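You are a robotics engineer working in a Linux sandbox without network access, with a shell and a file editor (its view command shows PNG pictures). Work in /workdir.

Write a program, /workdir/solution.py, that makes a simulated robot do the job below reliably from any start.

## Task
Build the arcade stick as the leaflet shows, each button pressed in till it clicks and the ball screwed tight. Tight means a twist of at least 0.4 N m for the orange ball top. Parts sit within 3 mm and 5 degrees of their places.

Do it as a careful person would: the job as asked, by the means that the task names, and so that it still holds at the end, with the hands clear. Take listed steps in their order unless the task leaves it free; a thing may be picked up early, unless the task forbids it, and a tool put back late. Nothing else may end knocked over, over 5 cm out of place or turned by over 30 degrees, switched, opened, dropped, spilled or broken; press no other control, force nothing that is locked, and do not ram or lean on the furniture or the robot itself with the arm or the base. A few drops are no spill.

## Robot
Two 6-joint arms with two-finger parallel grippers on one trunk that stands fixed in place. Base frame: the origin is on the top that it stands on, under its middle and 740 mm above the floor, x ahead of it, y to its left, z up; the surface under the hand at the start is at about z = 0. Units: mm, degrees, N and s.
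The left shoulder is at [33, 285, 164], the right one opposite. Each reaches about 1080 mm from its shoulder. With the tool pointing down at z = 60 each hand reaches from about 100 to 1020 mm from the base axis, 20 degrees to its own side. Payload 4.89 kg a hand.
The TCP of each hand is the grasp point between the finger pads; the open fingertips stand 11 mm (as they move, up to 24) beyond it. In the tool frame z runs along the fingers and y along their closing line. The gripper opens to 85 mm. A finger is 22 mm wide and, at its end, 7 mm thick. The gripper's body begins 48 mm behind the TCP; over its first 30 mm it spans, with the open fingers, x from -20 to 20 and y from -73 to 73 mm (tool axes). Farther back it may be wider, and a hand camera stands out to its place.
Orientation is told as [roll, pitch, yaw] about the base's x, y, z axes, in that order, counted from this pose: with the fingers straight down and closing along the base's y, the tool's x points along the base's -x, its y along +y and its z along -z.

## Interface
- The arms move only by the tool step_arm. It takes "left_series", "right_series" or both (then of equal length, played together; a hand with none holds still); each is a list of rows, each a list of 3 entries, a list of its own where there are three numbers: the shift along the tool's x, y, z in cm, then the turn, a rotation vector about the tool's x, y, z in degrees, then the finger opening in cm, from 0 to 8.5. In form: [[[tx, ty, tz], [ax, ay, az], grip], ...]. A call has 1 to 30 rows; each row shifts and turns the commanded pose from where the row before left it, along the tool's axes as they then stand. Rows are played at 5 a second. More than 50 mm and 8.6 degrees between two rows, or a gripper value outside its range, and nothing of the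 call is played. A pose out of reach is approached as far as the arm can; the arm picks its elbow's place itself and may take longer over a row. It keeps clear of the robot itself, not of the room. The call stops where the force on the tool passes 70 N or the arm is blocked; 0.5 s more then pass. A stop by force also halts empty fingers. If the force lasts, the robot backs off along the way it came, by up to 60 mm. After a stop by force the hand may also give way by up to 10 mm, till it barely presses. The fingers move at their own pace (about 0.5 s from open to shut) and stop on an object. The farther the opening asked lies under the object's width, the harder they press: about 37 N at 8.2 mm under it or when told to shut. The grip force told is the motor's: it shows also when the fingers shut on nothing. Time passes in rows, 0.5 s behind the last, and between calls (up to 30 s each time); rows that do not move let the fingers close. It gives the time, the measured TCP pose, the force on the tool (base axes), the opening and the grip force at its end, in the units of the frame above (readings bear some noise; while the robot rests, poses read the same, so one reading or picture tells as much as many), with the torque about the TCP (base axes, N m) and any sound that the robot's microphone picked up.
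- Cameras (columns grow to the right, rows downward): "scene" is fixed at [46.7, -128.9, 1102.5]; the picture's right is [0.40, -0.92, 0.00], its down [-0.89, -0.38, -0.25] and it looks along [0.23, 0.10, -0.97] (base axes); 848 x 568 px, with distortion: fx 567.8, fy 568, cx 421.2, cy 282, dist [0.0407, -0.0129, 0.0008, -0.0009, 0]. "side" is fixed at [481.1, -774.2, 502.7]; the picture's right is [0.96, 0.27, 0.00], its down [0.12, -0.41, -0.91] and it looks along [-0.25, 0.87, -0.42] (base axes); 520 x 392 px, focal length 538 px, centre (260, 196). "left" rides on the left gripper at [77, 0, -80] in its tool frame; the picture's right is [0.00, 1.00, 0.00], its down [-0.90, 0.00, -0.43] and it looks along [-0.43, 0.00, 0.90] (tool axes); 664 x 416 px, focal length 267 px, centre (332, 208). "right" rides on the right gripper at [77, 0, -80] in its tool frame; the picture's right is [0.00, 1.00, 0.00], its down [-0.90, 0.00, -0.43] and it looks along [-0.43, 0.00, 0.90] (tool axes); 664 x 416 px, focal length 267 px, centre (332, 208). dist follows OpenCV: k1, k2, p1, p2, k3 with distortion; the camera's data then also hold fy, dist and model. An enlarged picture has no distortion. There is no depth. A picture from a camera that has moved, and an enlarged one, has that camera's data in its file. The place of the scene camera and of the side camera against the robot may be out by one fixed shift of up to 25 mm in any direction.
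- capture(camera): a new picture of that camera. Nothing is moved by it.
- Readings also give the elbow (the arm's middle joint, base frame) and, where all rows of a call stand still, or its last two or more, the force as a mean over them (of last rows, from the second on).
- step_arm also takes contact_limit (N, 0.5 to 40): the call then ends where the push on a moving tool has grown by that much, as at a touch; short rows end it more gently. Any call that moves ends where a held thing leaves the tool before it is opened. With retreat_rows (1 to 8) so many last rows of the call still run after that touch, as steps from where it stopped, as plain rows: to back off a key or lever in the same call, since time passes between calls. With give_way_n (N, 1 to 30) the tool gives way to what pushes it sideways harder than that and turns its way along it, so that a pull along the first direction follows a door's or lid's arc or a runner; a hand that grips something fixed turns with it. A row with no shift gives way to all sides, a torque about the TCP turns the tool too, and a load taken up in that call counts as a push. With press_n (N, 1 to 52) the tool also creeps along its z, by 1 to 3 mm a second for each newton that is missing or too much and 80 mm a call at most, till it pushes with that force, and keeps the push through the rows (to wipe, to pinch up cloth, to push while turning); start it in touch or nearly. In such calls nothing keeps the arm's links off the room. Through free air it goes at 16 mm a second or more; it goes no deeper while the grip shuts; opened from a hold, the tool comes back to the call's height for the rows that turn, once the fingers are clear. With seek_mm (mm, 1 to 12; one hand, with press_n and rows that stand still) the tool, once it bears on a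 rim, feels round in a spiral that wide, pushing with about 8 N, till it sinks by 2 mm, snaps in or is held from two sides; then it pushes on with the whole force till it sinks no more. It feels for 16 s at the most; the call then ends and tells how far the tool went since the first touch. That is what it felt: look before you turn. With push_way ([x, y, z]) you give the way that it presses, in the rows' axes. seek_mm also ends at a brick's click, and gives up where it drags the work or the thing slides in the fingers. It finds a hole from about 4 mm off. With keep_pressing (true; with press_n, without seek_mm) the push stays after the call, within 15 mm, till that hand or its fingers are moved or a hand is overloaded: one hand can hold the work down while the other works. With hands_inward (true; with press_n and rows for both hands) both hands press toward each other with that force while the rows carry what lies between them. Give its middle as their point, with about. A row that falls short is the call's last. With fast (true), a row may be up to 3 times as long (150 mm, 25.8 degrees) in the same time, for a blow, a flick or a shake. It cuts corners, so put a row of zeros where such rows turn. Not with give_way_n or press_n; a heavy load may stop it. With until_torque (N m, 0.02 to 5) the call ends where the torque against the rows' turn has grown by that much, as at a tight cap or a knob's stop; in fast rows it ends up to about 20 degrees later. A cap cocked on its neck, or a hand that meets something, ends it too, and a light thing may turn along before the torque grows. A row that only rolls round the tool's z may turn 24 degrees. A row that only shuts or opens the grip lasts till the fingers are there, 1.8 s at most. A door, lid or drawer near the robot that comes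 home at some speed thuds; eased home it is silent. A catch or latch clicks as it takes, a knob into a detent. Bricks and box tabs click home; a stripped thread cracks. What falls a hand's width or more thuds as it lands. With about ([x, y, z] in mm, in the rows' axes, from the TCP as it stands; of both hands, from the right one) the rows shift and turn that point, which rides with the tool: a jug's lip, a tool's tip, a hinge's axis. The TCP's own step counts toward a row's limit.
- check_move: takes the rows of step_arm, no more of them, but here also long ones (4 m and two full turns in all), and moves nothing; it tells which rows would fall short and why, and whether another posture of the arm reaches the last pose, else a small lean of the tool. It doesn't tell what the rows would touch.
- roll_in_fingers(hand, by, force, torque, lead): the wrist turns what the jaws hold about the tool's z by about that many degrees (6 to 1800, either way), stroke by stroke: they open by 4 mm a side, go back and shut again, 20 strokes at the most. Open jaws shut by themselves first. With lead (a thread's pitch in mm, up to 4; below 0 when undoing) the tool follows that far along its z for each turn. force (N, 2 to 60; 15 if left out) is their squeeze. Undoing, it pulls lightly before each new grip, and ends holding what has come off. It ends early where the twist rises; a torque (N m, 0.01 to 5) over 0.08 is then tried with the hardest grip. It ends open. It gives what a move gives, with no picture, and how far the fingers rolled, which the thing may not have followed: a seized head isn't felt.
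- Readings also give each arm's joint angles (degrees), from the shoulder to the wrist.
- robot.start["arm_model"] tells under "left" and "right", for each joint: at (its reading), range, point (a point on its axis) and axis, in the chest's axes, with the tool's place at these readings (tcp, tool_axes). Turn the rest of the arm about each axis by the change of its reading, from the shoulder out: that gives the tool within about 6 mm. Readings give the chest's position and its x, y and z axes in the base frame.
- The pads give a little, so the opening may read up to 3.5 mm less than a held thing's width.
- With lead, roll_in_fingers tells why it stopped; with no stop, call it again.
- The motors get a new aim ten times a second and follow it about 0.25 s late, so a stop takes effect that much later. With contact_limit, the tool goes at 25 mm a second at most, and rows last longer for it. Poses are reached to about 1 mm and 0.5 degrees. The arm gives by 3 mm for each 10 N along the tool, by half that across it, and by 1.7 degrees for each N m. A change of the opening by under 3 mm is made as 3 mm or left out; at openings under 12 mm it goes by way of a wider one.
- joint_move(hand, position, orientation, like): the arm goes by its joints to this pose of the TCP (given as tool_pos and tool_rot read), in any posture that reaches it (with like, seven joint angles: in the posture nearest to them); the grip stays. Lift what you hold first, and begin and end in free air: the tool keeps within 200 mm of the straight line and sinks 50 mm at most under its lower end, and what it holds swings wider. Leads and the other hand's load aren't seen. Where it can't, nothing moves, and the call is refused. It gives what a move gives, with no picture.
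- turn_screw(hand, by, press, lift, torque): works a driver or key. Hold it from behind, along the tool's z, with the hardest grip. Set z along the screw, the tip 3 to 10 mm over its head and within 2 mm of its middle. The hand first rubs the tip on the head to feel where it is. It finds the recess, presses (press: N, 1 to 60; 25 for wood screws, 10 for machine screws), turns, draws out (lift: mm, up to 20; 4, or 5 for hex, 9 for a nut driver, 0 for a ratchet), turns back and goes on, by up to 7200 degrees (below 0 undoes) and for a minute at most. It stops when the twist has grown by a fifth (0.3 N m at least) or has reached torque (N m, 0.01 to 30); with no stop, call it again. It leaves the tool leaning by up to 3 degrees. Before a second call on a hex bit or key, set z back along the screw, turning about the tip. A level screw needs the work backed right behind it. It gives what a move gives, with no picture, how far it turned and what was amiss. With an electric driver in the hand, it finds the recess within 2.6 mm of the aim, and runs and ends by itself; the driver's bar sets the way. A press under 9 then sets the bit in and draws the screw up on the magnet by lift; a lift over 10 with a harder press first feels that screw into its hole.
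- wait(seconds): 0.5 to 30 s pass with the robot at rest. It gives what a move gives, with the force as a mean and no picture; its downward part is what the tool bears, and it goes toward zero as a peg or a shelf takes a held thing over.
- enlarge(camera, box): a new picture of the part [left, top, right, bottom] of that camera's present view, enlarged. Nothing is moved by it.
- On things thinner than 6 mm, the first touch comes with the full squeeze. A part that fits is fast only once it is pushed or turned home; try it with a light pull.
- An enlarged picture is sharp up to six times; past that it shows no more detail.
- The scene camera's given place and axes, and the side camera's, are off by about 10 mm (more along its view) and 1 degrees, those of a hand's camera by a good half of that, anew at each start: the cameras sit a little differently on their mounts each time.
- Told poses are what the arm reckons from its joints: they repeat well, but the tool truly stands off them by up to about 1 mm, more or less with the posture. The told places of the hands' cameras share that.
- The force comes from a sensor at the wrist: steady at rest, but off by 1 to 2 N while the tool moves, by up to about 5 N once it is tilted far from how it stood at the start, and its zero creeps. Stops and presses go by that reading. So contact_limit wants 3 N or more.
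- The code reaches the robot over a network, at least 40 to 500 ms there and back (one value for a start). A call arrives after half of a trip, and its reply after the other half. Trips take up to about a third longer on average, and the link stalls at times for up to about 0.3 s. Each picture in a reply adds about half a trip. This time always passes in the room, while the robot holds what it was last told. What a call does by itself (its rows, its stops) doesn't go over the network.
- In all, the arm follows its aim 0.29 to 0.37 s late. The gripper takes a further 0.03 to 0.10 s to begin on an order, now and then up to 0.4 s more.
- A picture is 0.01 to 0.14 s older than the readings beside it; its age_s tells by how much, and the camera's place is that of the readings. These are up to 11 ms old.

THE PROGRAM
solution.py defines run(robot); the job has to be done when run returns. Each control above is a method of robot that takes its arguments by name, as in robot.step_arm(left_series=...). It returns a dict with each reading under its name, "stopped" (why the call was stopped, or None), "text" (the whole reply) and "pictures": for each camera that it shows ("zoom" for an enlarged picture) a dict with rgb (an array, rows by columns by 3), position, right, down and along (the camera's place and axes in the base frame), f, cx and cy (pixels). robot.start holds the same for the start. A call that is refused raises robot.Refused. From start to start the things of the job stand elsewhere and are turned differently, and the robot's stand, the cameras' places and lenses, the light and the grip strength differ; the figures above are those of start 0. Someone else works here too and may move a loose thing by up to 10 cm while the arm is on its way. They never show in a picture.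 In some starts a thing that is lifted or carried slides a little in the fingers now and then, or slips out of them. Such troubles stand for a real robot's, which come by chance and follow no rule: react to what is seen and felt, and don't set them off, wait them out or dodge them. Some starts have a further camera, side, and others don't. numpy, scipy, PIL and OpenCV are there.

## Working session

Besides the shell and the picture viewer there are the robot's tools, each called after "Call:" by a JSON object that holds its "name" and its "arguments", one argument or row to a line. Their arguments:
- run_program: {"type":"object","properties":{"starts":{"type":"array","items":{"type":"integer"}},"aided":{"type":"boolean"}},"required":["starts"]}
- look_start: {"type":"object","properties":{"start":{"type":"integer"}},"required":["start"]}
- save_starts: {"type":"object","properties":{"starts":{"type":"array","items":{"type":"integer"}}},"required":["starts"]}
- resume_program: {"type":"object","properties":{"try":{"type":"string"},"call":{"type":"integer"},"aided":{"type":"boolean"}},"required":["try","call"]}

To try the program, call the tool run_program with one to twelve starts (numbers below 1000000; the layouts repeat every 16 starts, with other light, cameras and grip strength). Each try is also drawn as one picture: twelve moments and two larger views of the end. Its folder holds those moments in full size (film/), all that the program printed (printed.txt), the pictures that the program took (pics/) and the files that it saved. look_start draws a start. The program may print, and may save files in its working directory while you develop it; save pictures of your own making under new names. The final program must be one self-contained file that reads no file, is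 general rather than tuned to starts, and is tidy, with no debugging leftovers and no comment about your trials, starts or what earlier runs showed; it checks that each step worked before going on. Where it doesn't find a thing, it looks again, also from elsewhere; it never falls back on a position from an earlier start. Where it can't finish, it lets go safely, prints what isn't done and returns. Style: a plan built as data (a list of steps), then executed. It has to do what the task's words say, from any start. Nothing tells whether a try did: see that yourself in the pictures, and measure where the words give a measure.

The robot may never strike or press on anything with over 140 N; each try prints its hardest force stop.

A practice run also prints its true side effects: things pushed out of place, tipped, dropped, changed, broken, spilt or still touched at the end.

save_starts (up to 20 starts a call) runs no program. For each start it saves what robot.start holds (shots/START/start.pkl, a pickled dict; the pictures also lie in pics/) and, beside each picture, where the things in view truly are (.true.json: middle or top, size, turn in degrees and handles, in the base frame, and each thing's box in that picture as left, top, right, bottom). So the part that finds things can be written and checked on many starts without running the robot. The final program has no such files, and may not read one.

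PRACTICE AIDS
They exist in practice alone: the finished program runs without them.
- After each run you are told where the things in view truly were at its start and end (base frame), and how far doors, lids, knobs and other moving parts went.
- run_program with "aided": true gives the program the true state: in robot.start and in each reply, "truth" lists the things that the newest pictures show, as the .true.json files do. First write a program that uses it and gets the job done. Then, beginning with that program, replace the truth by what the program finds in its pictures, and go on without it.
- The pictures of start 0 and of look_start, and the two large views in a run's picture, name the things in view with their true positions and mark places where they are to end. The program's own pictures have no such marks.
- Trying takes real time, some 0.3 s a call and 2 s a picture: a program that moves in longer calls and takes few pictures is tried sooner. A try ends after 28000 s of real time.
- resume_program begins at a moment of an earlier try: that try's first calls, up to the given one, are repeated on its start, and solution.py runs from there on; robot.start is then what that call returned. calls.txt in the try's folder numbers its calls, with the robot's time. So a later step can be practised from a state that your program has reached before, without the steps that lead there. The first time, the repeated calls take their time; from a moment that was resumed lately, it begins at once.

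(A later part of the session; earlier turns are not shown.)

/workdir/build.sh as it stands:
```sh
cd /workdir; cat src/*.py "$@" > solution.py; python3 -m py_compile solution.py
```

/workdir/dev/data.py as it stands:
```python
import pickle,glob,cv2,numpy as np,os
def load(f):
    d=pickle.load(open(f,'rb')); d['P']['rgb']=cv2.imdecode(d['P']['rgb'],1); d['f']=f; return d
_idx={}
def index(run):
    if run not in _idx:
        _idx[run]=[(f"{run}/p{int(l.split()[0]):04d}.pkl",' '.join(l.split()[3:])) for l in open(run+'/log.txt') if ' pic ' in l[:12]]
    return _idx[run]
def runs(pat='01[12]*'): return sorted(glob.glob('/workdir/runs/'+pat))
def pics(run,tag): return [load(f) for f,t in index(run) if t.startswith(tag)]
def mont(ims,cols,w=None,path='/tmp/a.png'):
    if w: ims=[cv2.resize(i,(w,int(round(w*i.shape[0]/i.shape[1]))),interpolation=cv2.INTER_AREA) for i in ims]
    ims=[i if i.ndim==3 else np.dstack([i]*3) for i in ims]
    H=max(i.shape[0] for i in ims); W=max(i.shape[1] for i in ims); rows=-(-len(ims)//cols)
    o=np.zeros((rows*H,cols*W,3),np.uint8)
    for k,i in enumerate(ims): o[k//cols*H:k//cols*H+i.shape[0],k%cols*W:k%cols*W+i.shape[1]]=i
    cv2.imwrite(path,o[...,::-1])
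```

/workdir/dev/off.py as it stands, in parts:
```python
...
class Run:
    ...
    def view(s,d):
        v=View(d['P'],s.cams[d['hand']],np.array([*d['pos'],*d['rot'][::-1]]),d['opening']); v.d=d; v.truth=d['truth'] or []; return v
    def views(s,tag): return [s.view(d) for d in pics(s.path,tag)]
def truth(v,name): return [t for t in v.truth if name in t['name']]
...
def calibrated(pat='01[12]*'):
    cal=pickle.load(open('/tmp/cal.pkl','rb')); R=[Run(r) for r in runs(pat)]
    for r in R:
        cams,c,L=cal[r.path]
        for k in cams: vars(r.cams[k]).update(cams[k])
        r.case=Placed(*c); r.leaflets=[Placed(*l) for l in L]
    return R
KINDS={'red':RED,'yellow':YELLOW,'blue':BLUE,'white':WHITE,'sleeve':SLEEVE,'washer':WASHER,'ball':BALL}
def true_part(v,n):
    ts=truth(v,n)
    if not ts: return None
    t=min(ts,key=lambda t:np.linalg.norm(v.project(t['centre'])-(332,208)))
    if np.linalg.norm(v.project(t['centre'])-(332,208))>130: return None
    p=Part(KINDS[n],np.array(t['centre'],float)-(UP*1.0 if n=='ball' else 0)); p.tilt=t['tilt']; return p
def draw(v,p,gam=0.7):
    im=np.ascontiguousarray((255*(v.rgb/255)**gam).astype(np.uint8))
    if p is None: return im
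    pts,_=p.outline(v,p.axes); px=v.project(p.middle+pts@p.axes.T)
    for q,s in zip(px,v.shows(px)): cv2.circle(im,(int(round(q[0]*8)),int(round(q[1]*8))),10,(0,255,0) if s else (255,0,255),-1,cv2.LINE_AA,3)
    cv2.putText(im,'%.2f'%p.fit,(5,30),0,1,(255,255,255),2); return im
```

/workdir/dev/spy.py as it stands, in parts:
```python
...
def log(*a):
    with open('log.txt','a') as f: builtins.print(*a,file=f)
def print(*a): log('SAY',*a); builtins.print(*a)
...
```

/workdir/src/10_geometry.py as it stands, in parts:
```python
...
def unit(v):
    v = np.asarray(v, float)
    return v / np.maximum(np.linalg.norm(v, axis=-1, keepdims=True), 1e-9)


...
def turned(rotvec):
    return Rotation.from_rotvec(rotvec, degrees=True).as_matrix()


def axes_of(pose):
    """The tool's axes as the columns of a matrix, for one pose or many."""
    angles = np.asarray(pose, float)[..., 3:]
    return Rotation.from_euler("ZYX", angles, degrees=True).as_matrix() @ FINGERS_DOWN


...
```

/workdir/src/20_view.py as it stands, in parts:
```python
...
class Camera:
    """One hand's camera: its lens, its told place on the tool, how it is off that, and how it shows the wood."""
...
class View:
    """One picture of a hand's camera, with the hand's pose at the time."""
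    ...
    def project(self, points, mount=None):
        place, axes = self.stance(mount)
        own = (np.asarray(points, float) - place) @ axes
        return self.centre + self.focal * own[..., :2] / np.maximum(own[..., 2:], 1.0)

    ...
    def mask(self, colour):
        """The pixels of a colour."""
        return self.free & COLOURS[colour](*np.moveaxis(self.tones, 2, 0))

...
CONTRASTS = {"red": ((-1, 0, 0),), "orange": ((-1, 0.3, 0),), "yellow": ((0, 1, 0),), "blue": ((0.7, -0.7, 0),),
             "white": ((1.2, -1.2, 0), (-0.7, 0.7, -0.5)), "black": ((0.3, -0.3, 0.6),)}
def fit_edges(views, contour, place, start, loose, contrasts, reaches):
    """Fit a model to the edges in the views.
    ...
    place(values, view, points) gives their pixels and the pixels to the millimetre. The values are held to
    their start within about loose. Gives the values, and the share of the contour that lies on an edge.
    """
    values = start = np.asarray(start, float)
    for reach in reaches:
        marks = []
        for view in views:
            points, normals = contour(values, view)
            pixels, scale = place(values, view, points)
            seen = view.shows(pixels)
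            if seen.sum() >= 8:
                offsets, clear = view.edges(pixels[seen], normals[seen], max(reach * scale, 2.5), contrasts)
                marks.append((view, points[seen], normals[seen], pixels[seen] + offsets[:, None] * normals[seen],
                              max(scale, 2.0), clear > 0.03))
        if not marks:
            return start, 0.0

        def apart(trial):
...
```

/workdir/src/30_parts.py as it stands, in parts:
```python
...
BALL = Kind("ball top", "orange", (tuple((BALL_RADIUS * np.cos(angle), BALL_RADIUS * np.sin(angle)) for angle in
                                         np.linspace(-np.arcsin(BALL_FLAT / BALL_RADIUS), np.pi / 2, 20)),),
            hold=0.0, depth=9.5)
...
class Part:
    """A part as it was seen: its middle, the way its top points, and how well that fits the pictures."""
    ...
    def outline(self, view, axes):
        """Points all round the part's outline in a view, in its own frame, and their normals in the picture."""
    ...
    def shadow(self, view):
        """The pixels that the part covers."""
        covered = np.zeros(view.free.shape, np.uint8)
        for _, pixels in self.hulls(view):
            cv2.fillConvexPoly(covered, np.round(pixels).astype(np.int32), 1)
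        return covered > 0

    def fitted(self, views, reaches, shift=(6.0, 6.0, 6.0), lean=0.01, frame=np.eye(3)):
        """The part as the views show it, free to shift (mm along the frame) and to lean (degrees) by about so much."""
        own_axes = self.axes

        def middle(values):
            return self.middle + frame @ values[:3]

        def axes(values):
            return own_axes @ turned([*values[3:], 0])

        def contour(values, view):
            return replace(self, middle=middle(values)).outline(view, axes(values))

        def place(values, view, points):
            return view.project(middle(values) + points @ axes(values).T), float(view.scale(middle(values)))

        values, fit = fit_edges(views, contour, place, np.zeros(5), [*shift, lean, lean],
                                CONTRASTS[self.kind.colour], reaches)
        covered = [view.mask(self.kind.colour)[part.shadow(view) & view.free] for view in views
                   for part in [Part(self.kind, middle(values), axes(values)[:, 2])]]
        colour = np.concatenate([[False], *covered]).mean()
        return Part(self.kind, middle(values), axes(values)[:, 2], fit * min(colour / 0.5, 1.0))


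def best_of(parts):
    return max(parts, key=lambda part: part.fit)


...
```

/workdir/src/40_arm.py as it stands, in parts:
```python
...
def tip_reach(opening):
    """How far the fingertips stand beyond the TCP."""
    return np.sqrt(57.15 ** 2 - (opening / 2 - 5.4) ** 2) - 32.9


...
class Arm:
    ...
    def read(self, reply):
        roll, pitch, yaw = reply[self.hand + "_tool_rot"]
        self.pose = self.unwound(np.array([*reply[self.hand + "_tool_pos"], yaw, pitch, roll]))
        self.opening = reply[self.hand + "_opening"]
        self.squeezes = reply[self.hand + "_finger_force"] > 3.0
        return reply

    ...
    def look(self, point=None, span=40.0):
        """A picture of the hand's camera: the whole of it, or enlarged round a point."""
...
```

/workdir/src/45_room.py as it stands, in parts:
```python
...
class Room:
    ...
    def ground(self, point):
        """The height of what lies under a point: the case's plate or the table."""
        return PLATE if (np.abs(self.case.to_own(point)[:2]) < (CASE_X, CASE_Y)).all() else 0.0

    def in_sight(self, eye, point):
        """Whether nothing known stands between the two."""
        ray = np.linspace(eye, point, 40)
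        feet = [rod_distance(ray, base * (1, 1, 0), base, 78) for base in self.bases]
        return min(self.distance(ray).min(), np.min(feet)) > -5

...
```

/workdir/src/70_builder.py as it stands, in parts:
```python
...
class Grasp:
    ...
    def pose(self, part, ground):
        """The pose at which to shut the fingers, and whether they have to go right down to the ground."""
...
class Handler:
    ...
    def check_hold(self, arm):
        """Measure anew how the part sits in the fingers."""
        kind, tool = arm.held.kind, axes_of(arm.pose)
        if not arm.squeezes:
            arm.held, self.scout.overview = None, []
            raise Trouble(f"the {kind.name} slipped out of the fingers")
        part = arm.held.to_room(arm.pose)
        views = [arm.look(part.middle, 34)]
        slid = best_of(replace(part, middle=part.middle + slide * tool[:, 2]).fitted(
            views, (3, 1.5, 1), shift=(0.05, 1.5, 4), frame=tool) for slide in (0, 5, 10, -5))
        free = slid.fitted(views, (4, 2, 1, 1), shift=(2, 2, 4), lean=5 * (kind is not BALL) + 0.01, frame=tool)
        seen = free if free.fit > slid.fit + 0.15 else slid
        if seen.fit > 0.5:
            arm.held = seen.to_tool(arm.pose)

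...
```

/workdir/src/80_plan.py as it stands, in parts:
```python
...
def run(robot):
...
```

```bash
cd /workdir && grep -v "^  " runs/013_start0/log.txt | head -40 | cut -c1-200; cat > /tmp/m2.py <<'E'
exec(open('/workdir/dev/off.py').read())
import sys
r=Run(runs(sys.argv[1])[0])
ims=[v.rgb.astype(np.uint8) for t in sys.argv[3:] for v in r.views(t)[:int(sys.argv[2])]]
mont(ims,3,w=500)
E
python3 /tmp/m2.py '013*' 6 calibrate at_seatW
```

```text
# survey  -> None 
# fit_case  -> <301.5 86.1 -0.11> 0.99 
# calibrate right -> True [-2.1  0.5 10.7  0.  -0.4 -0.2]
# learn_room  -> None <501.0 15.0 6.00> <513.0 -507.0 0.00> 738.00 639.00
STEP red button(3.0, -12.0, 45.0)
# recognise  -> <red button [ 259.9 -114.5   15.3] ax[  0   0 100] fit0.98> 
# inspect red button [ 260.3 -113.9   18. ] -> <red button [ 259.9 -114.5   15.3] ax[  0   0 100] fit0.98> 
# approach <red button [ 259.9 -114.5   15.3] ax[  0   0 100] fit0.98> -> <right yaw0 p0 turn0> 
# pick <red button [ 259.9 -114.5   15.3] ax[  0   0 100] fit0.98> -> <right yaw0 p0 turn0> <red button [ 0.1  0.  20.6] ax[   0    0 -100] fit0.99>
# check_hold right -> None <red button [ 0.1  1.  27.1] ax[   0    0 -100] fit1.00>
# fit_case  -> <301.7 86.2 -0.11> 0.92 
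# measure_case right -> True 
# check_hold right -> None <red button [ 0.1  1.2 27.4] ax[   0    0 -100] fit0.99>
# fit_case  -> <301.4 86.4 -0.09> 1.00 
# measure_case right -> True 
# check_hold right -> None <red button [ 0.1  1.3 15.8] ax[   0    0 -100] fit0.61>
# check_hold right -> None <red button [ 0.1  0.8 27.2] ax[   0    0 -100] fit1.00>
# fit_case  -> <301.6 86.1 -0.09> 0.99 
# measure_case right -> True 
# check_hold right -> None <red button [ 0.1  0.9 27.1] ax[   0    0 -100] fit0.52>
# insert right red button(3.0, -12.0, 45.0) -> None 
# press right red button(3.0, -12.0, 45.0) -> True 
# fit_case  -> <301.6 86.1 -0.09> 0.00 
# fit_case  -> <301.7 86.1 -0.08> 0.99 
# refind_case right -> None 
SAY red button: the case had moved
# fit_case  -> <301.7 86.1 -0.08> 0.00 
# fit_case  -> <301.7 86.1 -0.12> 0.99 
# refind_case right -> None 
SAY red button: the case had moved
# fit_case  -> <301.7 86.1 -0.12> 0.00 
# fit_case  -> <301.7 86.2 -0.08> 0.99 
# refind_case right -> None 
SAY red button: the case had moved
# fit_case  -> <301.7 86.2 -0.08> 0.00 
# fit_case  -> <301.8 86.1 -0.10> 0.99 
# refind_case right -> None 
SAY red button: the case had moved
# fit_case  -> <301.8 86.1 -0.10> 0.00 
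# fit_case  -> <301.8 86.0 -0.10> 0.99 
```

View /tmp/a.png

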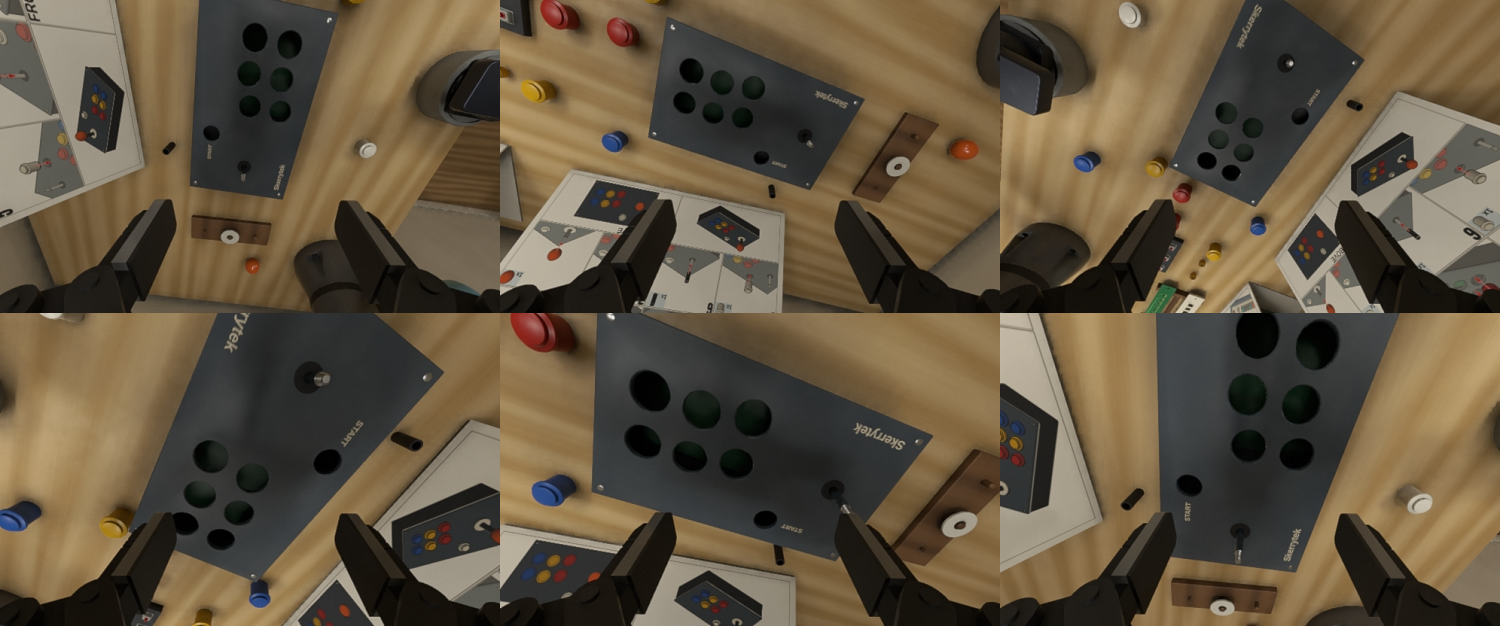

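```bash
cd /workdir && cat > dev/sub.py <<'E'
def sub(f,a,b,cnt=1):
    f='/workdir/src/'+f; s=open(f).read(); assert a in s,(f,a); open(f,'w').write(s.replace(a,b,cnt))
def span(f,a,b,new):
    f='/workdir/src/'+f; s=open(f).read(); i=s.index(a); j=s.index(b,i+1) if b else len(s); open(f,'w').write(s[:i]+new+s[j:])
E
python3 - <<'E'
exec(open('dev/sub.py').read())
sub('45_room.py','ray = np.linspace(eye, point, 40)','ray = np.linspace(eye, point + 20 * unit(eye - point), 40)')
span('30_parts.py','    def fitted(','def best_of','''    def fitted(self, views, reaches, shift=(6.0, 6.0, 6.0), lean=0.01, frame=np.eye(3), floor=-np.inf):
        """The part as the views show it above the floor.

        It is free to shift (mm, along the frame's axes) and to lean (degrees) by about so much.
        """
        own_axes = self.axes

        def posed(values):
            return self.middle + frame @ values[:3], own_axes @ turned([*values[3:], 0])

        def contour(values, view):
            middle, axes = posed(values)
            points, normals = replace(self, middle=middle).outline(view, axes)
            above = middle[2] + points @ axes[2] > floor
            return points[above], normals[above]

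        def place(values, view, points):
            middle, axes = posed(values)
            return view.project(middle + points @ axes.T), float(view.scale(middle))

        values, fit = fit_edges(views, contour, place, np.zeros(5), [*shift, lean, lean],
                                CONTRASTS[self.kind.colour], reaches)
        middle, axes = posed(values)
        part = Part(self.kind, middle, axes[:, 2])
        coloured = [view.mask(self.kind.colour)[part.shadow(view) & view.free] for view in views]
        return replace(part, fit=fit * min(np.concatenate([[False], *coloured]).mean() / 0.5, 1.0))


''')
sub('20_view.py','''            pixels, scale = place(values, view, points)
''','''            if len(points) < 8:
                continue
            pixels, scale = place(values, view, points)
''')
sub('70_builder.py','''        views = [arm.look(part.middle, 34)]
''','''        views, floor = [arm.look(part.middle, 34)], self.room.ground(part.middle) + 1
''')
sub('70_builder.py','shift=(0.05, 1.5, 4), frame=tool)','shift=(0.05, 1.5, 4), frame=tool, floor=floor)')
sub('70_builder.py','''lean=5 * (kind is not BALL) + 0.01, frame=tool)''','''lean=5 * (kind is not BALL) + 0.01, frame=tool,
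                           floor=floor)''')
E
./build.sh dev/spy.py
cat > sum.sh <<'E'
# short summary of traced runs
for d in /workdir/runs/$1*; do echo "== $(basename $d) snaps $(grep -c snap $d/log.txt) seeks $(grep -c seek_mm $d/log.txt) calls $(grep '^  ' $d/log.txt | tail -1 | awk '{print $1}')"; grep -E "^(SAY|Trace|[A-Za-z]*Error)" $d/log.txt | cut -c1-170; done
E
```

```text
(no output)
```

Call:
{"name": "run_program", "arguments": {
  "starts": [0,9],
  "aided": true
}}

```text
start 0: the program ran to its end; ended at 668 s after 524 calls; force stops 0; side effects: none; picture: runs/014_start0/film.png
truly, at the start (base frame, mm): lever sleeve middle [426.0, 174.0, 15.0], turned 111.0 degrees; dust washer middle [297.0, 354.0, 23.0], turned -88.0 degrees; small white button middle [96.0, 116.0, 15.0], turned -126.0 degrees; orange ball top middle [233.0, 444.0, 17.0], turned -169.0 degrees; red arcade button middle [258.0, -115.0, 15.0], turned -64.0 degrees; red arcade button middle [267.0, -196.0, 15.0], turned -107.0 degrees; yellow arcade button middle [381.0, -230.0, 15.0], turned 19.0 degrees; yellow arcade button middle [197.0, -85.0, 15.0], turned 170.0 degrees; blue arcade button middle [425.0, -114.0, 15.0], turned -49.0 degrees; blue arcade button middle [86.0, -138.0, 15.0], turned -104.0 degrees; arcade stick leaflet middle [592.0, 26.0, 133.0], turned -84.0 degrees; keypad leaflet middle [604.0, -510.0, 133.0], turned -90.0 degrees; brass nut middle [375.0, -290.0, 6.0], turned -90.0 degrees; brass nut middle [375.0, -345.0, 6.0], turned -90.0 degrees; switch plate middle [413.0, -510.0, 17.0], turned -90.0 degrees; arcade stick case middle [300.0, 85.0, 46.0], turned -90.0 degrees
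truly, at the end (base frame, mm): lever sleeve middle [295.0, 167.0, 67.0], turned 109.0 degrees; dust washer middle [296.0, 167.0, 53.0], turned -87.0 degrees; small white button middle [351.0, 121.0, 45.0], turned -123.0 degrees; orange ball top middle [295.0, 167.0, 98.0], turned 97.0 degrees; red arcade button middle [302.0, 73.0, 45.0], turned -71.0 degrees; red arcade button middle [259.0, 73.0, 45.0], turned -102.0 degrees; yellow arcade button middle [268.0, 32.0, 45.0], turned 17.0 degrees; yellow arcade button middle [311.0, 32.0, 45.0], turned 143.0 degrees; blue arcade button middle [311.0, -9.0, 45.0], turned -52.0 degrees; blue arcade button middle [268.0, -9.0, 45.0], turned -100.0 degrees; arcade stick case middle [299.0, 85.0, 46.0], turned -90.0 degrees; peg board middle [297.0, 354.0, 13.0], turned -88.0 degrees; arcade stick leaflet middle [592.0, 26.0, 133.0], turned -84.0 degrees
red button: the red button is no longer where it was
blue button: the case had moved
The arcade stick is built.

start 9: the program ran to its end; ended at 1860 s after 1040 calls; force stops 0; side effects: none; picture: runs/014_start9/film.png
truly, at the start (base frame, mm): lever sleeve middle [176.0, 192.0, 15.0], turned 138.0 degrees; dust washer middle [302.0, 264.0, 23.0], turned -62.0 degrees; small white button middle [375.0, 158.0, 15.0], turned 76.0 degrees; orange ball top middle [448.0, 238.0, 17.0], turned -108.0 degrees; red arcade button middle [165.0, -176.0, 15.0], turned 117.0 degrees; red arcade button middle [440.0, 103.0, 15.0], turned 174.0 degrees; yellow arcade button middle [251.0, -219.0, 15.0], turned -34.0 degrees; yellow arcade button middle [98.0, -250.0, 15.0], turned -153.0 degrees; blue arcade button middle [332.0, -208.0, 15.0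], turned 54.0 degrees; blue arcade button middle [90.0, -29.0, 15.0], turned 103.0 degrees; arcade stick leaflet middle [576.0, -8.0, 133.0], turned -90.0 degrees; keypad leaflet middle [604.0, -610.0, 133.0], turned -90.0 degrees; brass nut middle [375.0, -390.0, 6.0], turned -90.0 degrees; brass nut middle [375.0, -445.0, 6.0], turned -90.0 degrees; arcade stick case middle [300.0, -15.0, 46.0], turned -90.0 degrees; peg board middle [302.0, 264.0, 13.0], turned -62.0 degrees
truly, at the end (base frame, mm): lever sleeve middle [275.0, 101.0, 67.0], turned 12.0 degrees; dust washer middle [275.0, 101.0, 53.0], turned -97.0 degrees; small white button middle [335.0, 60.0, 45.0], turned 7.0 degrees; orange ball top middle [103.0, 150.0, 17.0], turned 109.0 degrees; red arcade button middle [247.0, 4.0, 45.0], turned 124.0 degrees; red arcade button middle [290.0, 8.0, 45.0], turned 152.0 degrees; yellow arcade button middle [302.0, -32.0, 45.0], turned -29.0 degrees; yellow arcade button middle [259.0, -36.0, 45.0], turned -135.0 degrees; blue arcade button middle [305.0, -73.0, 45.0], turned 106.0 degrees; blue arcade button middle [262.0, -77.0, 45.0], turned 107.0 degrees; arcade stick case middle [286.0, 19.0, 46.0], turned -85.0 degrees; peg board middle [302.0, 264.0, 13.0], turned -62.0 degrees
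blue button: the blue button is no longer where it was
ball top: the ball top did not go in
ball top: the case had moved
ball top: the ball top did not go in
ball top: the ball top did not go in
ball top: the ball top did not go in
ball top: the ball top did not go in
ball top: the ball top did not go in
ball top: the ball top did not go in
Stopped: gave up on the ball top. Not done: ball top.
```

```bash
cd /workdir && grep -E "fit_case|STEP|SAY" runs/014_start0/log.txt | awk '{printf "%s ", $0; if (/STEP/) print ""}' | sed 's/# fit_case  -> //g' | cut -c1-330; echo; grep -E "check_hold|# pick|at_seat|# inspect" runs/014_start0/log.txt | sed 's/.*-> //' | cut -c1-120 | tail -42
```

```text
<301.5 86.3 -0.09> 0.99  STEP red button(3.0, -12.0, 45.0) 
SAY red button: the red button is no longer where it was <301.7 86.4 -0.06> 0.99  <301.5 86.3 -0.08> 0.92  <301.4 86.5 -0.09> 0.98  <301.7 86.3 -0.10> 0.99  STEP red button(-40.0, -12.0, 45.0) 
<300.9 86.6 0.02> 0.98  <300.7 86.4 0.04> 0.87  <301.5 86.4 -0.10> 0.85  STEP yellow button(11.0, -53.0, 45.0) 
<301.3 86.4 -0.07> 0.93  <301.4 86.3 -0.06> 0.96  <301.7 86.4 -0.04> 1.00  STEP yellow button(-32.0, -53.0, 45.0) 
<302.3 86.6 0.06> 0.97  <302.2 86.4 0.10> 0.93  <301.6 86.2 -0.06> 0.82  STEP blue button(11.0, -94.0, 45.0) 
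<301.6 86.5 -0.03> 0.92  <301.6 86.5 -0.10> 0.98  <301.4 86.4 0.01> 0.86  STEP blue button(-32.0, -94.0, 45.0) 
<301.8 86.4 0.16> 0.88  <301.6 86.3 -0.19> 0.61  <301.8 86.1 -0.09> 0.93  SAY blue button: the case had moved <301.4 86.4 -0.00> 0.94  <302.4 86.3 0.03> 0.97  <301.6 86.4 0.04> 0.91  STEP white button(52.0, 36.0, 45.0) 
<301.3 86.4 -0.05> 1.00  <301.2 86.4 -0.00> 0.83  <301.4 86.1 -0.10> 1.00  STEP sleeve(-4.0, 82.0, 67.0) 
<301.2 86.1 -0.11> 0.98  <301.1 86.3 -0.08> 0.97  <301.6 86.4 -0.09> 0.98  STEP washer(-4.0, 82.0, 53.0) 
<301.2 86.2 -0.08> 0.92  <301.1 86.2 -0.10> 0.91  <301.3 86.1 -0.02> 0.97  STEP ball top(-4.0, 82.0, 97.0) 
<300.8 85.5 -0.54> 1.00  <301.3 86.2 -0.08> 0.95  <301.2 86.4 -0.09> 0.91  <300.9 86.0 0.20> 0.99  SAY The arcade stick is built. 

  378 pic r at_seatW white button
  379 pic r at_seatZ white button
<white button [52.  36.2 45.2] ax[  0   0 100] fit1.00> 
<sleeve [427.8 175.1  15.1] ax[  0   0 100] fit1.00> 
<right yaw0 p0 turn0> <sleeve [ 0.5  0.  20.8] ax[   0    1 -100] fit1.00>
  399 pic r check_holdZ sleeve
None <sleeve [ 0.5  1.2 21.2] ax[   0    1 -100] fit1.00>
  402 pic r check_holdZ sleeve
None <sleeve [ 0.5  1.3 21. ] ax[   0    1 -100] fit0.96>
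  406 pic r check_holdZ sleeve
None <sleeve [ 0.5  1.5 20.7] ax[   0    1 -100] fit0.86>
  412 pic r at_seatW sleeve
  413 pic r at_seatZ sleeve
  416 pic r at_seatW sleeve
  417 pic r at_seatZ sleeve
<sleeve [-4.1 82.  67.6] ax[  0   0 100] fit0.70> 
<washer [298.5 355.6  22.8] ax[  0   0 100] fit0.98> 
<right yaw0 p0 turn0> <washer [-0.   0.  16.6] ax[   1    0 -100] fit1.00>
  437 pic r check_holdZ washer
None <washer [-0.   1.2 15.9] ax[   1    0 -100] fit0.84>
  440 pic r check_holdZ washer
None <washer [-0.   1.2 15.8] ax[   1    0 -100] fit0.90>
  444 pic r check_holdZ washer
None <washer [-0.   1.3 16.3] ax[   1    0 -100] fit0.73>
  450 pic r at_seatW washer
  451 pic r at_seatZ washer
  454 pic r at_seatW washer
  455 pic r at_seatZ washer
<washer [-3.5 82.5 53.1] ax[  0  -1 100] fit0.91> 
<ball top [234.4 445.2  15.9] ax[  0   0 100] fit0.99> 
<right yaw60 p0 turn0> <ball top [ 0.3  0.  12.7] ax[   0    0 -100] fit1.00>
  503 pic r check_holdZ ball top
None <ball top [ 0.3  1.3 13.6] ax[   0    0 -100] fit0.76>
  506 pic r check_holdZ ball top
None <ball top [ 0.3  1.2 14. ] ax[   0    0 -100] fit0.64>
  511 pic r check_holdZ ball top
None <ball top [ 0.3  1.2 13.3] ax[   0    0 -100] fit0.78>
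  518 pic r at_seatW ball top
  519 pic r at_seatZ ball top
  522 pic r at_seatW ball top
  523 pic r at_seatZ ball top
<ball top [-4.3 82.2 98.2] ax[  0   0 100] fit1.00> 
```

```bash
cd /workdir && awk '/STEP ball/{f=1} f' runs/014_start9/log.txt | grep -E "seek|fit_case|SAY|contact_limit=4" | head -24 | cut -c1-420; cat > /tmp/m3.py <<'E'
exec(open('/workdir/dev/off.py').read())
ims=[]
for p in ('014_start9','014_start0'):
    r=Run(runs(p)[0])
    ims+=[v.rgb.astype(np.uint8)[:,124:540] for v in r.views('inspectZ ball')[:2]+r.views('find_flat')[:4]]
r=Run(runs('014_start9')[0]); ims+=[v.rgb.astype(np.uint8)[:,124:540] for v in r.views('find_flat')[4:16]]
mont(ims,6,w=280)
E
python3 /tmp/m3.py
```

```text
# fit_case  -> <300.8 -16.3 -0.04> 0.91 
# fit_case  -> <300.9 -16.5 -0.10> 0.86 
  533 r step 3 contact_limit=4 t 683.9 [297.1, 67.2, 122.2] [0.1, 0.0, 0.1] F [0.0, 0.3, -0.2] Tz 0.0 op 34.1 22.1 LIMIT
  534 r step 3 press_n=5 seek_mm=2.5 t 701.4 [297.8, 64.7, 122.2] [-0.2, -0.3, -0.8] F [3.3, 0.7, 4.2] Tz -0.01 op 34.1 22.0 the right tool went since the first touch: [0.5, -2.3, -0.1]
# fit_case  -> <300.5 -16.1 0.02> 0.92 
  541 r step 3 contact_limit=4 t 707.6 [294.5, 67.2, 122.3] [0.2, 0.2, -0.2] F [0.1, 0.3, 0.1] Tz 0.0 op 34.1 22.6 LIMIT
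  542 r step 3 press_n=5 seek_mm=2.5 t 725.1 [292.1, 67.8, 121.9] [0.3, 0.3, -1.2] F [-2.1, 1.3, 2.9] Tz 0.0 op 34.1 22.0 the right tool went since the first touch: [-2.3, 0.7, -0.3]
SAY ball top: the ball top did not go in
# fit_case  -> <300.8 -16.1 0.07> 0.90 
# fit_case  -> <300.5 -16.2 0.04> 0.95 
# fit_case  -> <300.7 -16.2 -0.04> 0.85 
  601 r step 4 contact_limit=4 t 808.7 [303.2, 68.1, 120.2] [0.2, -0.1, 0.2] F [0.7, 0.2, 0.3] Tz -0.01 op 34.3 17.4 LIMIT
  602 r step 3 press_n=5 seek_mm=2.5 t 826.2 [304.6, 68.7, 119.6] [-0.1, -0.2, -1.1] F [1.8, -1.3, 6.9] Tz 0.0 op 34.3 17.3 the right tool went since the first touch: [1.8, 0.8, -0.6]
# fit_case  -> <300.9 -16.3 0.01> 0.90 
  609 r step 4 contact_limit=4 t 832.1 [306.1, 67.5, 116.6] [0.2, -0.1, 0.0] F [0.5, 0.0, -0.1] Tz -0.02 op 34.1 16.9 LIMIT
  610 r step 3 press_n=5 seek_mm=2.5 t 844.1 [318.5, 69.1, 80.7] [-0.1, -0.1, 0.9] F [0.0, -0.1, 0.5] Tz 0.0 op 34.1 17.3 the right tool went since the first touch: [12.6, 1.8, -35.9] stopped in row 3 (right hand): it sank and bears again, or is held from two sides; the commanded pose is now the measured one
# fit_case  -> <295.2 -17.7 -1.09> 0.10 
# fit_case  -> <286.8 18.3 4.87> 1.00 
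SAY ball top: the case had moved
# fit_case  -> <286.9 18.5 4.86> 0.87 
# fit_case  -> <286.9 18.0 4.78> 0.90 
# fit_case  -> <287.2 18.3 4.73> 0.86 
  680 r step 3 contact_limit=4 t 1170.8 [273.2, 100.6, 120.7] [-0.2, 0.0, 4.7] F [-0.4, 0.2, 0.5] Tz 0.0 op 34.1 17.0 LIMIT
  681 r step 3 press_n=5 seek_mm=2.5 t 1188.3 [271.5, 100.2, 120.8] [-0.1, -0.4, 3.6] F [0.6, -1.6, 4.3] Tz 0.0 op 34.1 17.3 the right tool went since the first touch: [-1.6, -0.6, 0.0]
```

View /tmp/a.png

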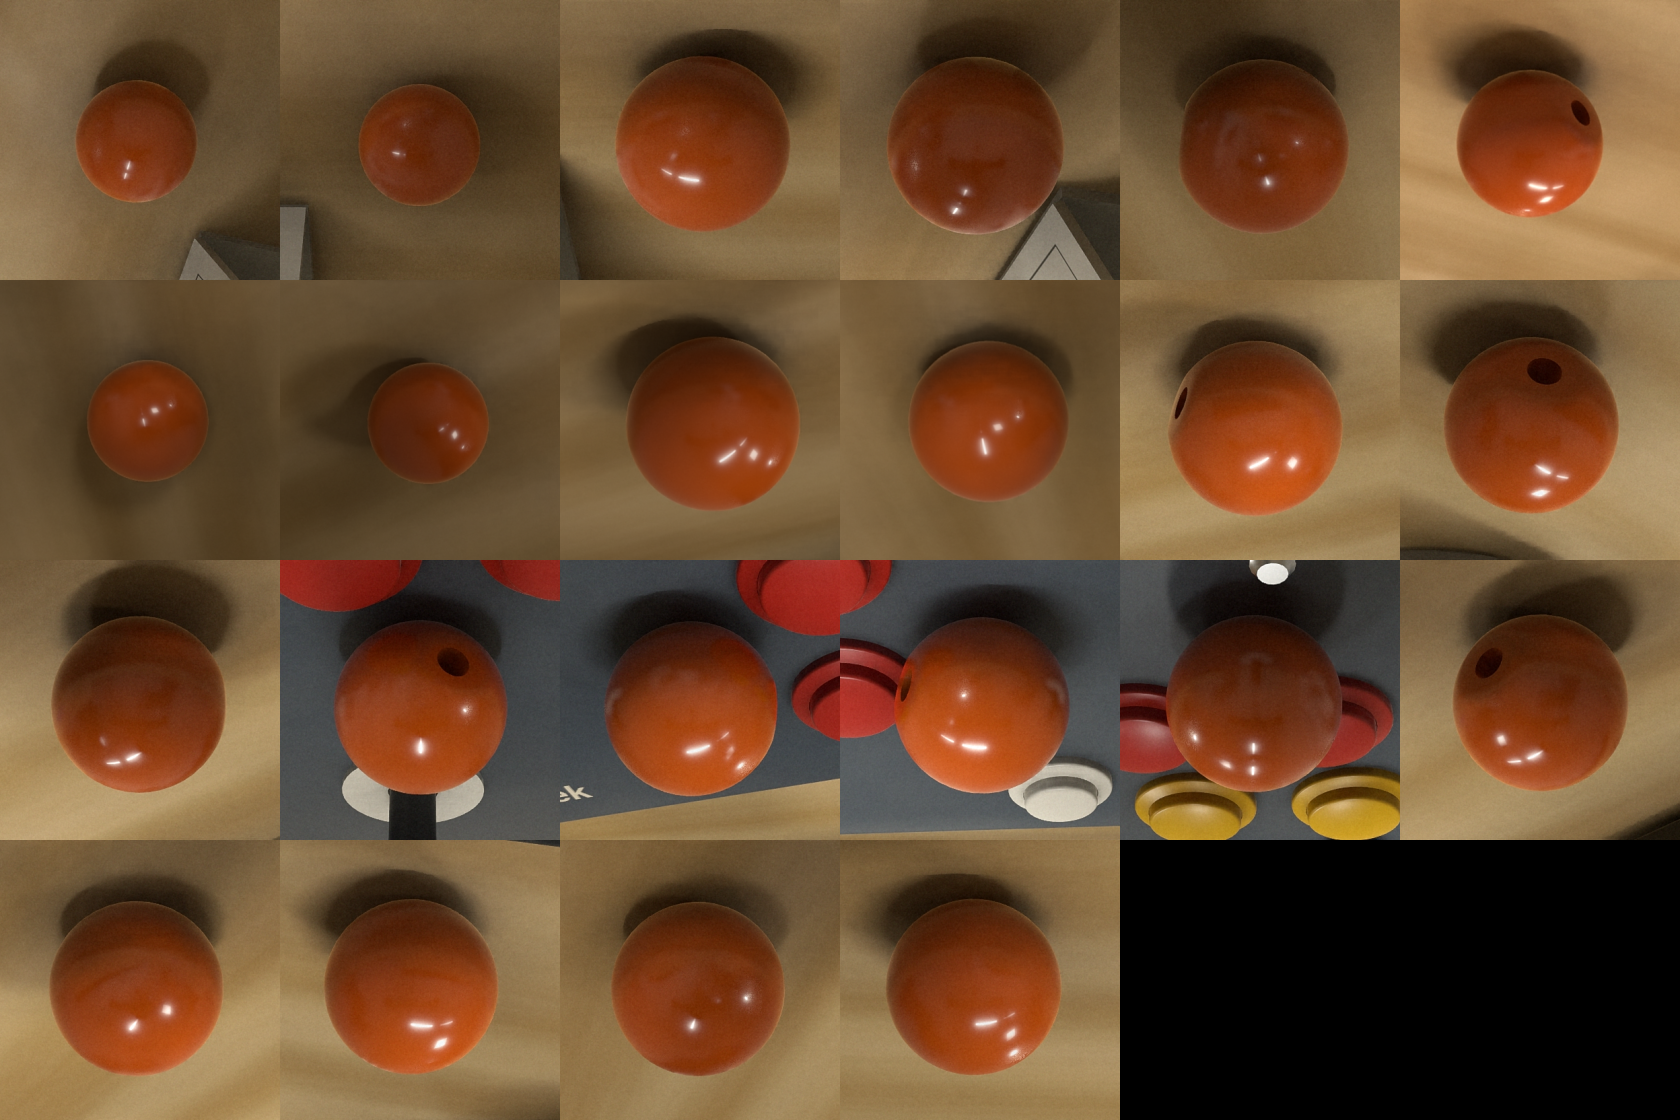

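```bash
cd /workdir && awk '/STEP ball/{f=1} f' runs/014_start9/log.txt | grep -E "^# (check_hold|pick|find_flat|put_down|screw)|roll|SAY" | sed 's/.*-> //' | head -34 | cut -c1-330; grep -E "^# (check_hold|calibrate)" runs/014_start9/log.txt | sed 's/.*-> //' | head -12; grep -E "roll" runs/014_start0/log.txt | cut -c1-500; python3 - <<'E'
exec(open('/workdir/dev/off.py').read())
r=Run(runs('014_start9')[0])
ims=[]
for v in r.views('pickZ ball')[:3]+r.views('check_holdZ ball')[:15]:
    ims.append(v.rgb.astype(np.uint8)[:,124:540]); print([(t['centre'],t['tilt']) for t in truth(v,'ball')],v.pose[:4])
mont(ims,6,w=250)
E
```

```text
<ball top [449.5 236.2  17.1] ax[  0   0 100] fit0.99> 
<right yaw-60 p0 turn0> <ball top [-0.6  0.  13.9] ax[  -1   -1 -100] fit0.91>
None <ball top [-0.6 -1.  14.4] ax[  -1   -1 -100] fit0.78>
None <ball top [-0.6 -1.7 15.8] ax[  -1   -1 -100] fit0.65>
None <ball top [-0.6 -1.1 16.2] ax[  -1   -1 -100] fit0.66>
None <ball top [-2.  -0.8 17.1] ax[  -1   -1 -100] fit0.83>
None <ball top [-2.  -1.2 16.9] ax[  -1   -1 -100] fit0.81>
None <ball top [-2.  -1.  15.4] ax[  -1   -1 -100] fit0.86>
[134.8  60.5  15.9] 
SAY ball top: the ball top did not go in
<ball top [120.9  75.   16.9] ax[  0   0 100] fit0.93> 
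<right yaw0 p0 turn0> <ball top [ 0.3  0.  14.3] ax[   0    0 -100] fit0.92>
None <ball top [ 0.3 -1.1 14.1] ax[   0    0 -100] fit0.78>
None <ball top [ 5.5 -1.8  4.8] ax[   0    0 -100] fit0.62>
None <ball top [ 7.3 -1.6  1.5] ax[   0    0 -100] fit0.61>
None <ball top [ 7.3 -1.7  0.6] ax[   0    0 -100] fit0.58>
None <ball top [ 7.3 -1.6  4.3] ax[   0    0 -100] fit0.57>
  612 r roll  by=1080 force=15 torque=0.55 lead=1.0 t 919.7 [301.1, 64.9, 88.1] [0.5, -0.7, -99.6] F [-0.6, -0.1, -0.3] Tz -0.03 op 85.3 0.1 fingers rolled: 821.0 strokes: 7
  613 r roll  by=1080 force=15 torque=0.55 lead=1.0 t 983.3 [299.6, 64.2, 88.6] [0.4, -1.0, -100.1] F [0.2, -0.5, -0.8] Tz 0.0 op 84.8 0.1 fingers rolled: 720.0 strokes: 5
  614 r roll  by=1080 force=15 torque=0.55 lead=1.0 t 1046.2 [300.5, 62.8, 90.0] [0.3, -1.7, -99.7] F [-0.1, -0.2, -1.0] Tz 0.0 op 85.3 0.1 fingers rolled: 540.0 strokes: 4
  615 r roll  by=1080 force=15 torque=0.55 lead=1.0 t 1087.8 [301.1, 62.9, 86.7] [-0.4, 1.5, 80.2] F [-0.6, 0.2, -0.1] Tz 0.01 op 0.0 20.6 fingers rolled: 360.0 strokes: 3 stopped: the grip shut on nothing
False 
SAY ball top: the case had moved
<ball top [274.3  36.9  68.8] ax[  0   0 100] fit1.00> 
<right yaw75 p0 turn0> <ball top [-0.  0. 13.] ax[   1    1 -100] fit1.00>
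None <ball top [-0.  -1.3 10.9] ax[   1    1 -100] fit0.61>
None <ball top [-3.2 -0.9 16.4] ax[   1    1 -100] fit0.73>
None <ball top [-3.2 -0.9 16.7] ax[   1    1 -100] fit0.77>
None <ball top [-3.2 -1.2 16. ] ax[   1    1 -100] fit0.76>
None <ball top [-3.2 -1.  16.6] ax[   1    1 -100] fit0.75>
None <ball top [-1.8 -1.1 12.9] ax[   1    1 -100] fit0.95>
[119.1 105.3  16.9] 
SAY ball top: the ball top did not go in
<ball top [118.9 104.6  16.4] ax[  0   0 100] fit0.94> 
True [-2.5 -2.6 11.1  0.4 -0.4 -0.3]
None <red button [-1.7 -1.  21.3] ax[   0    0 -100] fit1.00>
None <red button [-1.7 -1.1 21.4] ax[   0    0 -100] fit1.00>
None <red button [-1.7 -1.2 21.7] ax[   0    0 -100] fit1.00>
None <red button [-0.  -1.1 19.7] ax[   0    0 -100] fit1.00>
None <red button [-0.  -1.4 20.1] ax[   0    0 -100] fit0.88>
None <red button [-0.  -1.2 20.2] ax[   0    0 -100] fit0.88>
None <yellow button [-0.3 -1.9 20.8] ax[   0    0 -100] fit0.93>
None <yellow button [-0.3 -1.6 20.6] ax[   0    0 -100] fit1.00>
None <yellow button [-0.3 -1.4 20.3] ax[   0    0 -100] fit0.96>
True [  2.6  -5.8 -11.    0.   -0.1  -0.2]
None <yellow button [-0.1 -1.7 21.2] ax[  -1    0 -100] fit0.98>
  512 r roll  by=1080 force=15 torque=0.55 lead=1.0 t 612.2 [296.1, 167.0, 113.3] [0.1, -0.1, -90.0] F [0.2, -0.2, 0.7] Tz 0.0 op 49.2 0.0 fingers rolled: 990.0 strokes: 7
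  513 r roll  by=1080 force=15 torque=0.55 lead=1.0 t 659.4 [295.7, 167.3, 113.1] [0.0, -1.0, 20.2] F [0.0, 0.0, 0.8] Tz 0.0 op 49.9 0.1 fingers rolled: 468.0 strokes: 5 stopped: the twist at the wrist rose to the torque asked for
[([448.0, 238.0, 17.0], 85)] [449.  235.5  65.7 -59.9]
[([120.0, 76.0, 17.0], 85)] [120.7  75.   64.9  -0.3]
[([274.0, 38.0, 69.0], 89)] [274.4  36.7 117.1  74.9]
[([295.0, 66.0, 141.0], 85)] [295.6  66.5 154.4  -0.4]
[([295.0, 66.0, 119.0], 85)] [296.2  67.1 133.    0.1]
[([297.0, 64.0, 108.0], 85)] [297.8  64.7 122.2  -0.8]
[([296.0, 67.0, 121.0], 84)] [297.1  67.3 134.8  -0.2]
[([291.0, 67.0, 108.0], 85)] [292.1  67.8 121.9  -1.2]
[([131.0, 60.0, 140.0], 85)] [132.3  60.6 154.2   0.2]
[([296.0, 66.0, 141.0], 84)] [297.5  66.7 154.8   0.2]
[([296.0, 67.0, 119.0], 84)] [296.7  67.3 132.5   0.2]
[([304.0, 68.0, 107.0], 73)] [304.6  68.7 119.6  -1.1]
[([303.0, 67.0, 107.0], 73)] [303.4  67.4 119.9   0.1]
[([319.0, 69.0, 70.0], 51)] [318.5  69.1  80.7   0.9]
[([277.0, 100.0, 142.0], 88)] [275.8 100.4 155.2   5.1]
[([277.0, 101.0, 117.0], 88)] [276.1 100.6 129.6   4.7]
[([273.0, 100.0, 108.0], 87)] [271.5 100.2 120.8   3.6]
[([275.0, 101.0, 122.0], 88)] [273.6 100.6 135.3   5.1]
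```

View /tmp/a.png

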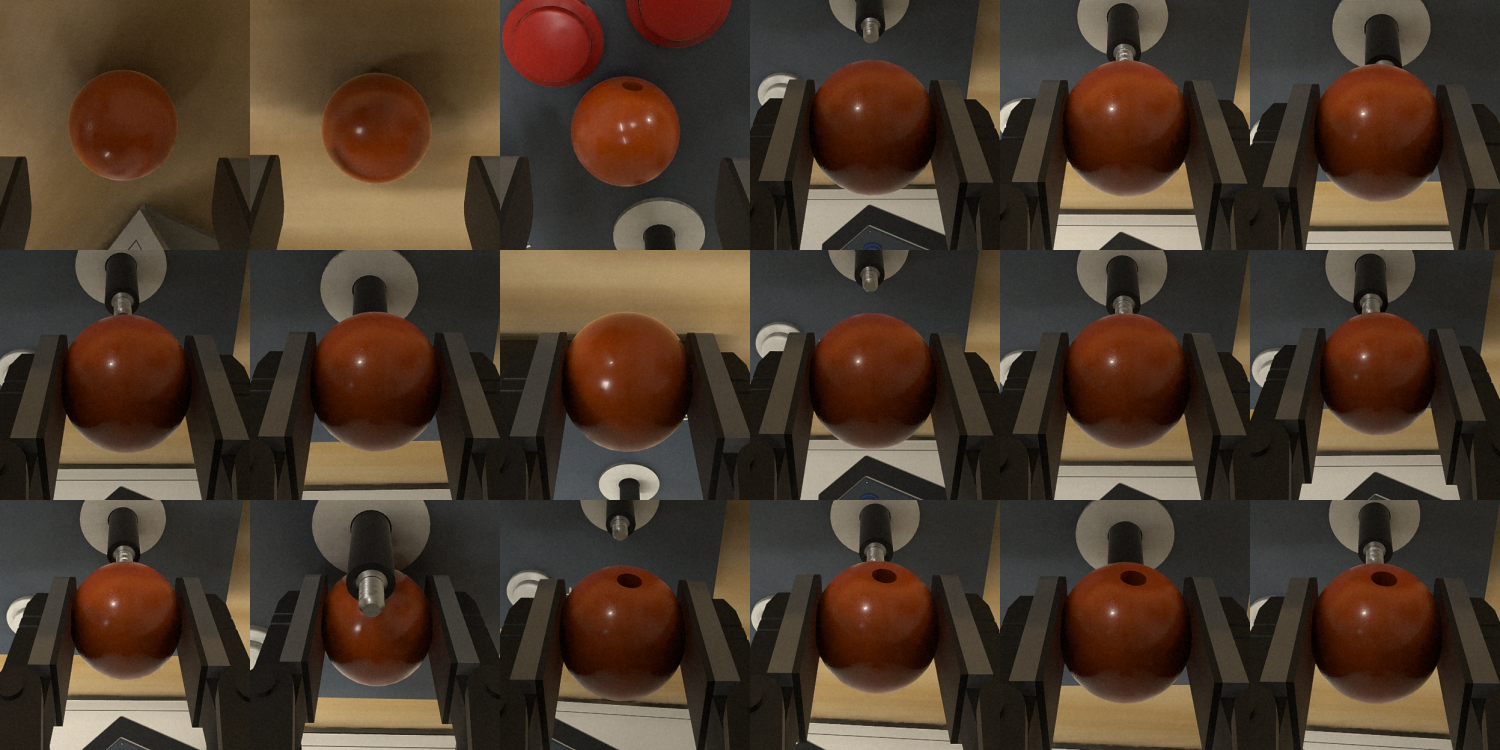

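```bash
cd /workdir && cat >> dev/off.py <<'E'

def vnew(d):
    "view of a traced run, with the camera as it was then"
    c=Camera.__new__(Camera); vars(c).update(d['cam'])
    v=View(d['P'],c,np.array([*d['pos'],*d['rot'][::-1]]),d['opening']); v.d=d; v.truth=d['truth'] or []; return v
def vs(run,tag): return [vnew(d) for d in pics(runs(run)[0] if not run.startswith('/') else run,tag)]
E
cat > /tmp/t10.py <<'E'
exec(open('/workdir/dev/off.py').read())
from collections import defaultdict
R=calibrated()
D={'red':(33,12,15),'yellow':(33,12,15),'blue':(33,12,15),'white':(27,12,15),'sleeve':(12,12,15),'washer':(38,-5,1),'ball':(35,6,15.5)}
data=[]
for r in R:
    for n in KINDS:
        for tag in ('lifted','hoverzoom','in'):
          for v in r.views(tag+' '+n)[:1]: data.append((n,tag,v))
base=dict(CONTRASTS)
for extra in ((),((0,0,0.3),),((0,0,0.5),)):
    for c in ('red','orange','yellow','blue'): CONTRASTS[c]=base[c]+extra
    S=defaultdict(list); ims=[]
    for n,tag,v in data:
        if extra and n in('white','sleeve','washer'): continue
        w,tip,h=D[n]; nom=np.array([0,0,tip_reach(w)+tip-h]); T=axes_of(v.pose); fl=53 if tag=='in' else -99
        p=best_of(Part(KINDS[n],v.pose[:3]+T@(nom+[0,0,dz])).fitted([v],(3,1.5,1),(0.6,1.5,4),frame=T,floor=fl) for dz in (0,5))
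        t=true_part(v,n); m=T.T@(p.middle-v.pose[:3])-nom
        S[n,tag].append([*m,p.fit,(p.middle-t.middle)[2] if t else 0])
        if p.fit<0.7: ims.append(draw(v,p)[:,100:564])
    print(extra)
    for n in KINDS:
        if (n,'in') in S: print(' ',n,*[f"| {t[:2]} fit {a[:,3].mean():.2f} min {a[:,3].min():.2f} xsd {a[:,0].std():.1f} dz {a[:,4].mean():.1f}±{a[:,4].std():.1f}" for t in ('lifted','hoverzoom','in') for a in [np.array(S[n,t])]])
    if not extra: mont(ims[::max(1,len(ims)//18)][:18],6,280)
E
python3 /tmp/t10.py; ./sum.sh 014 | grep ==
```

```text
== 014_start0 snaps 7 seeks 4 calls 524
== 014_start9 snaps 7 seeks 17 calls 1040Traceback (most recent call last):
  File "/tmp/t10.py", line 18, in <module>
    t=true_part(v,n); m=T.T@(p.middle-v.pose[:3])-nom
  File "<string>", line 32, in true_part
AttributeError: property 'tilt' of 'Part' object has no setter
```

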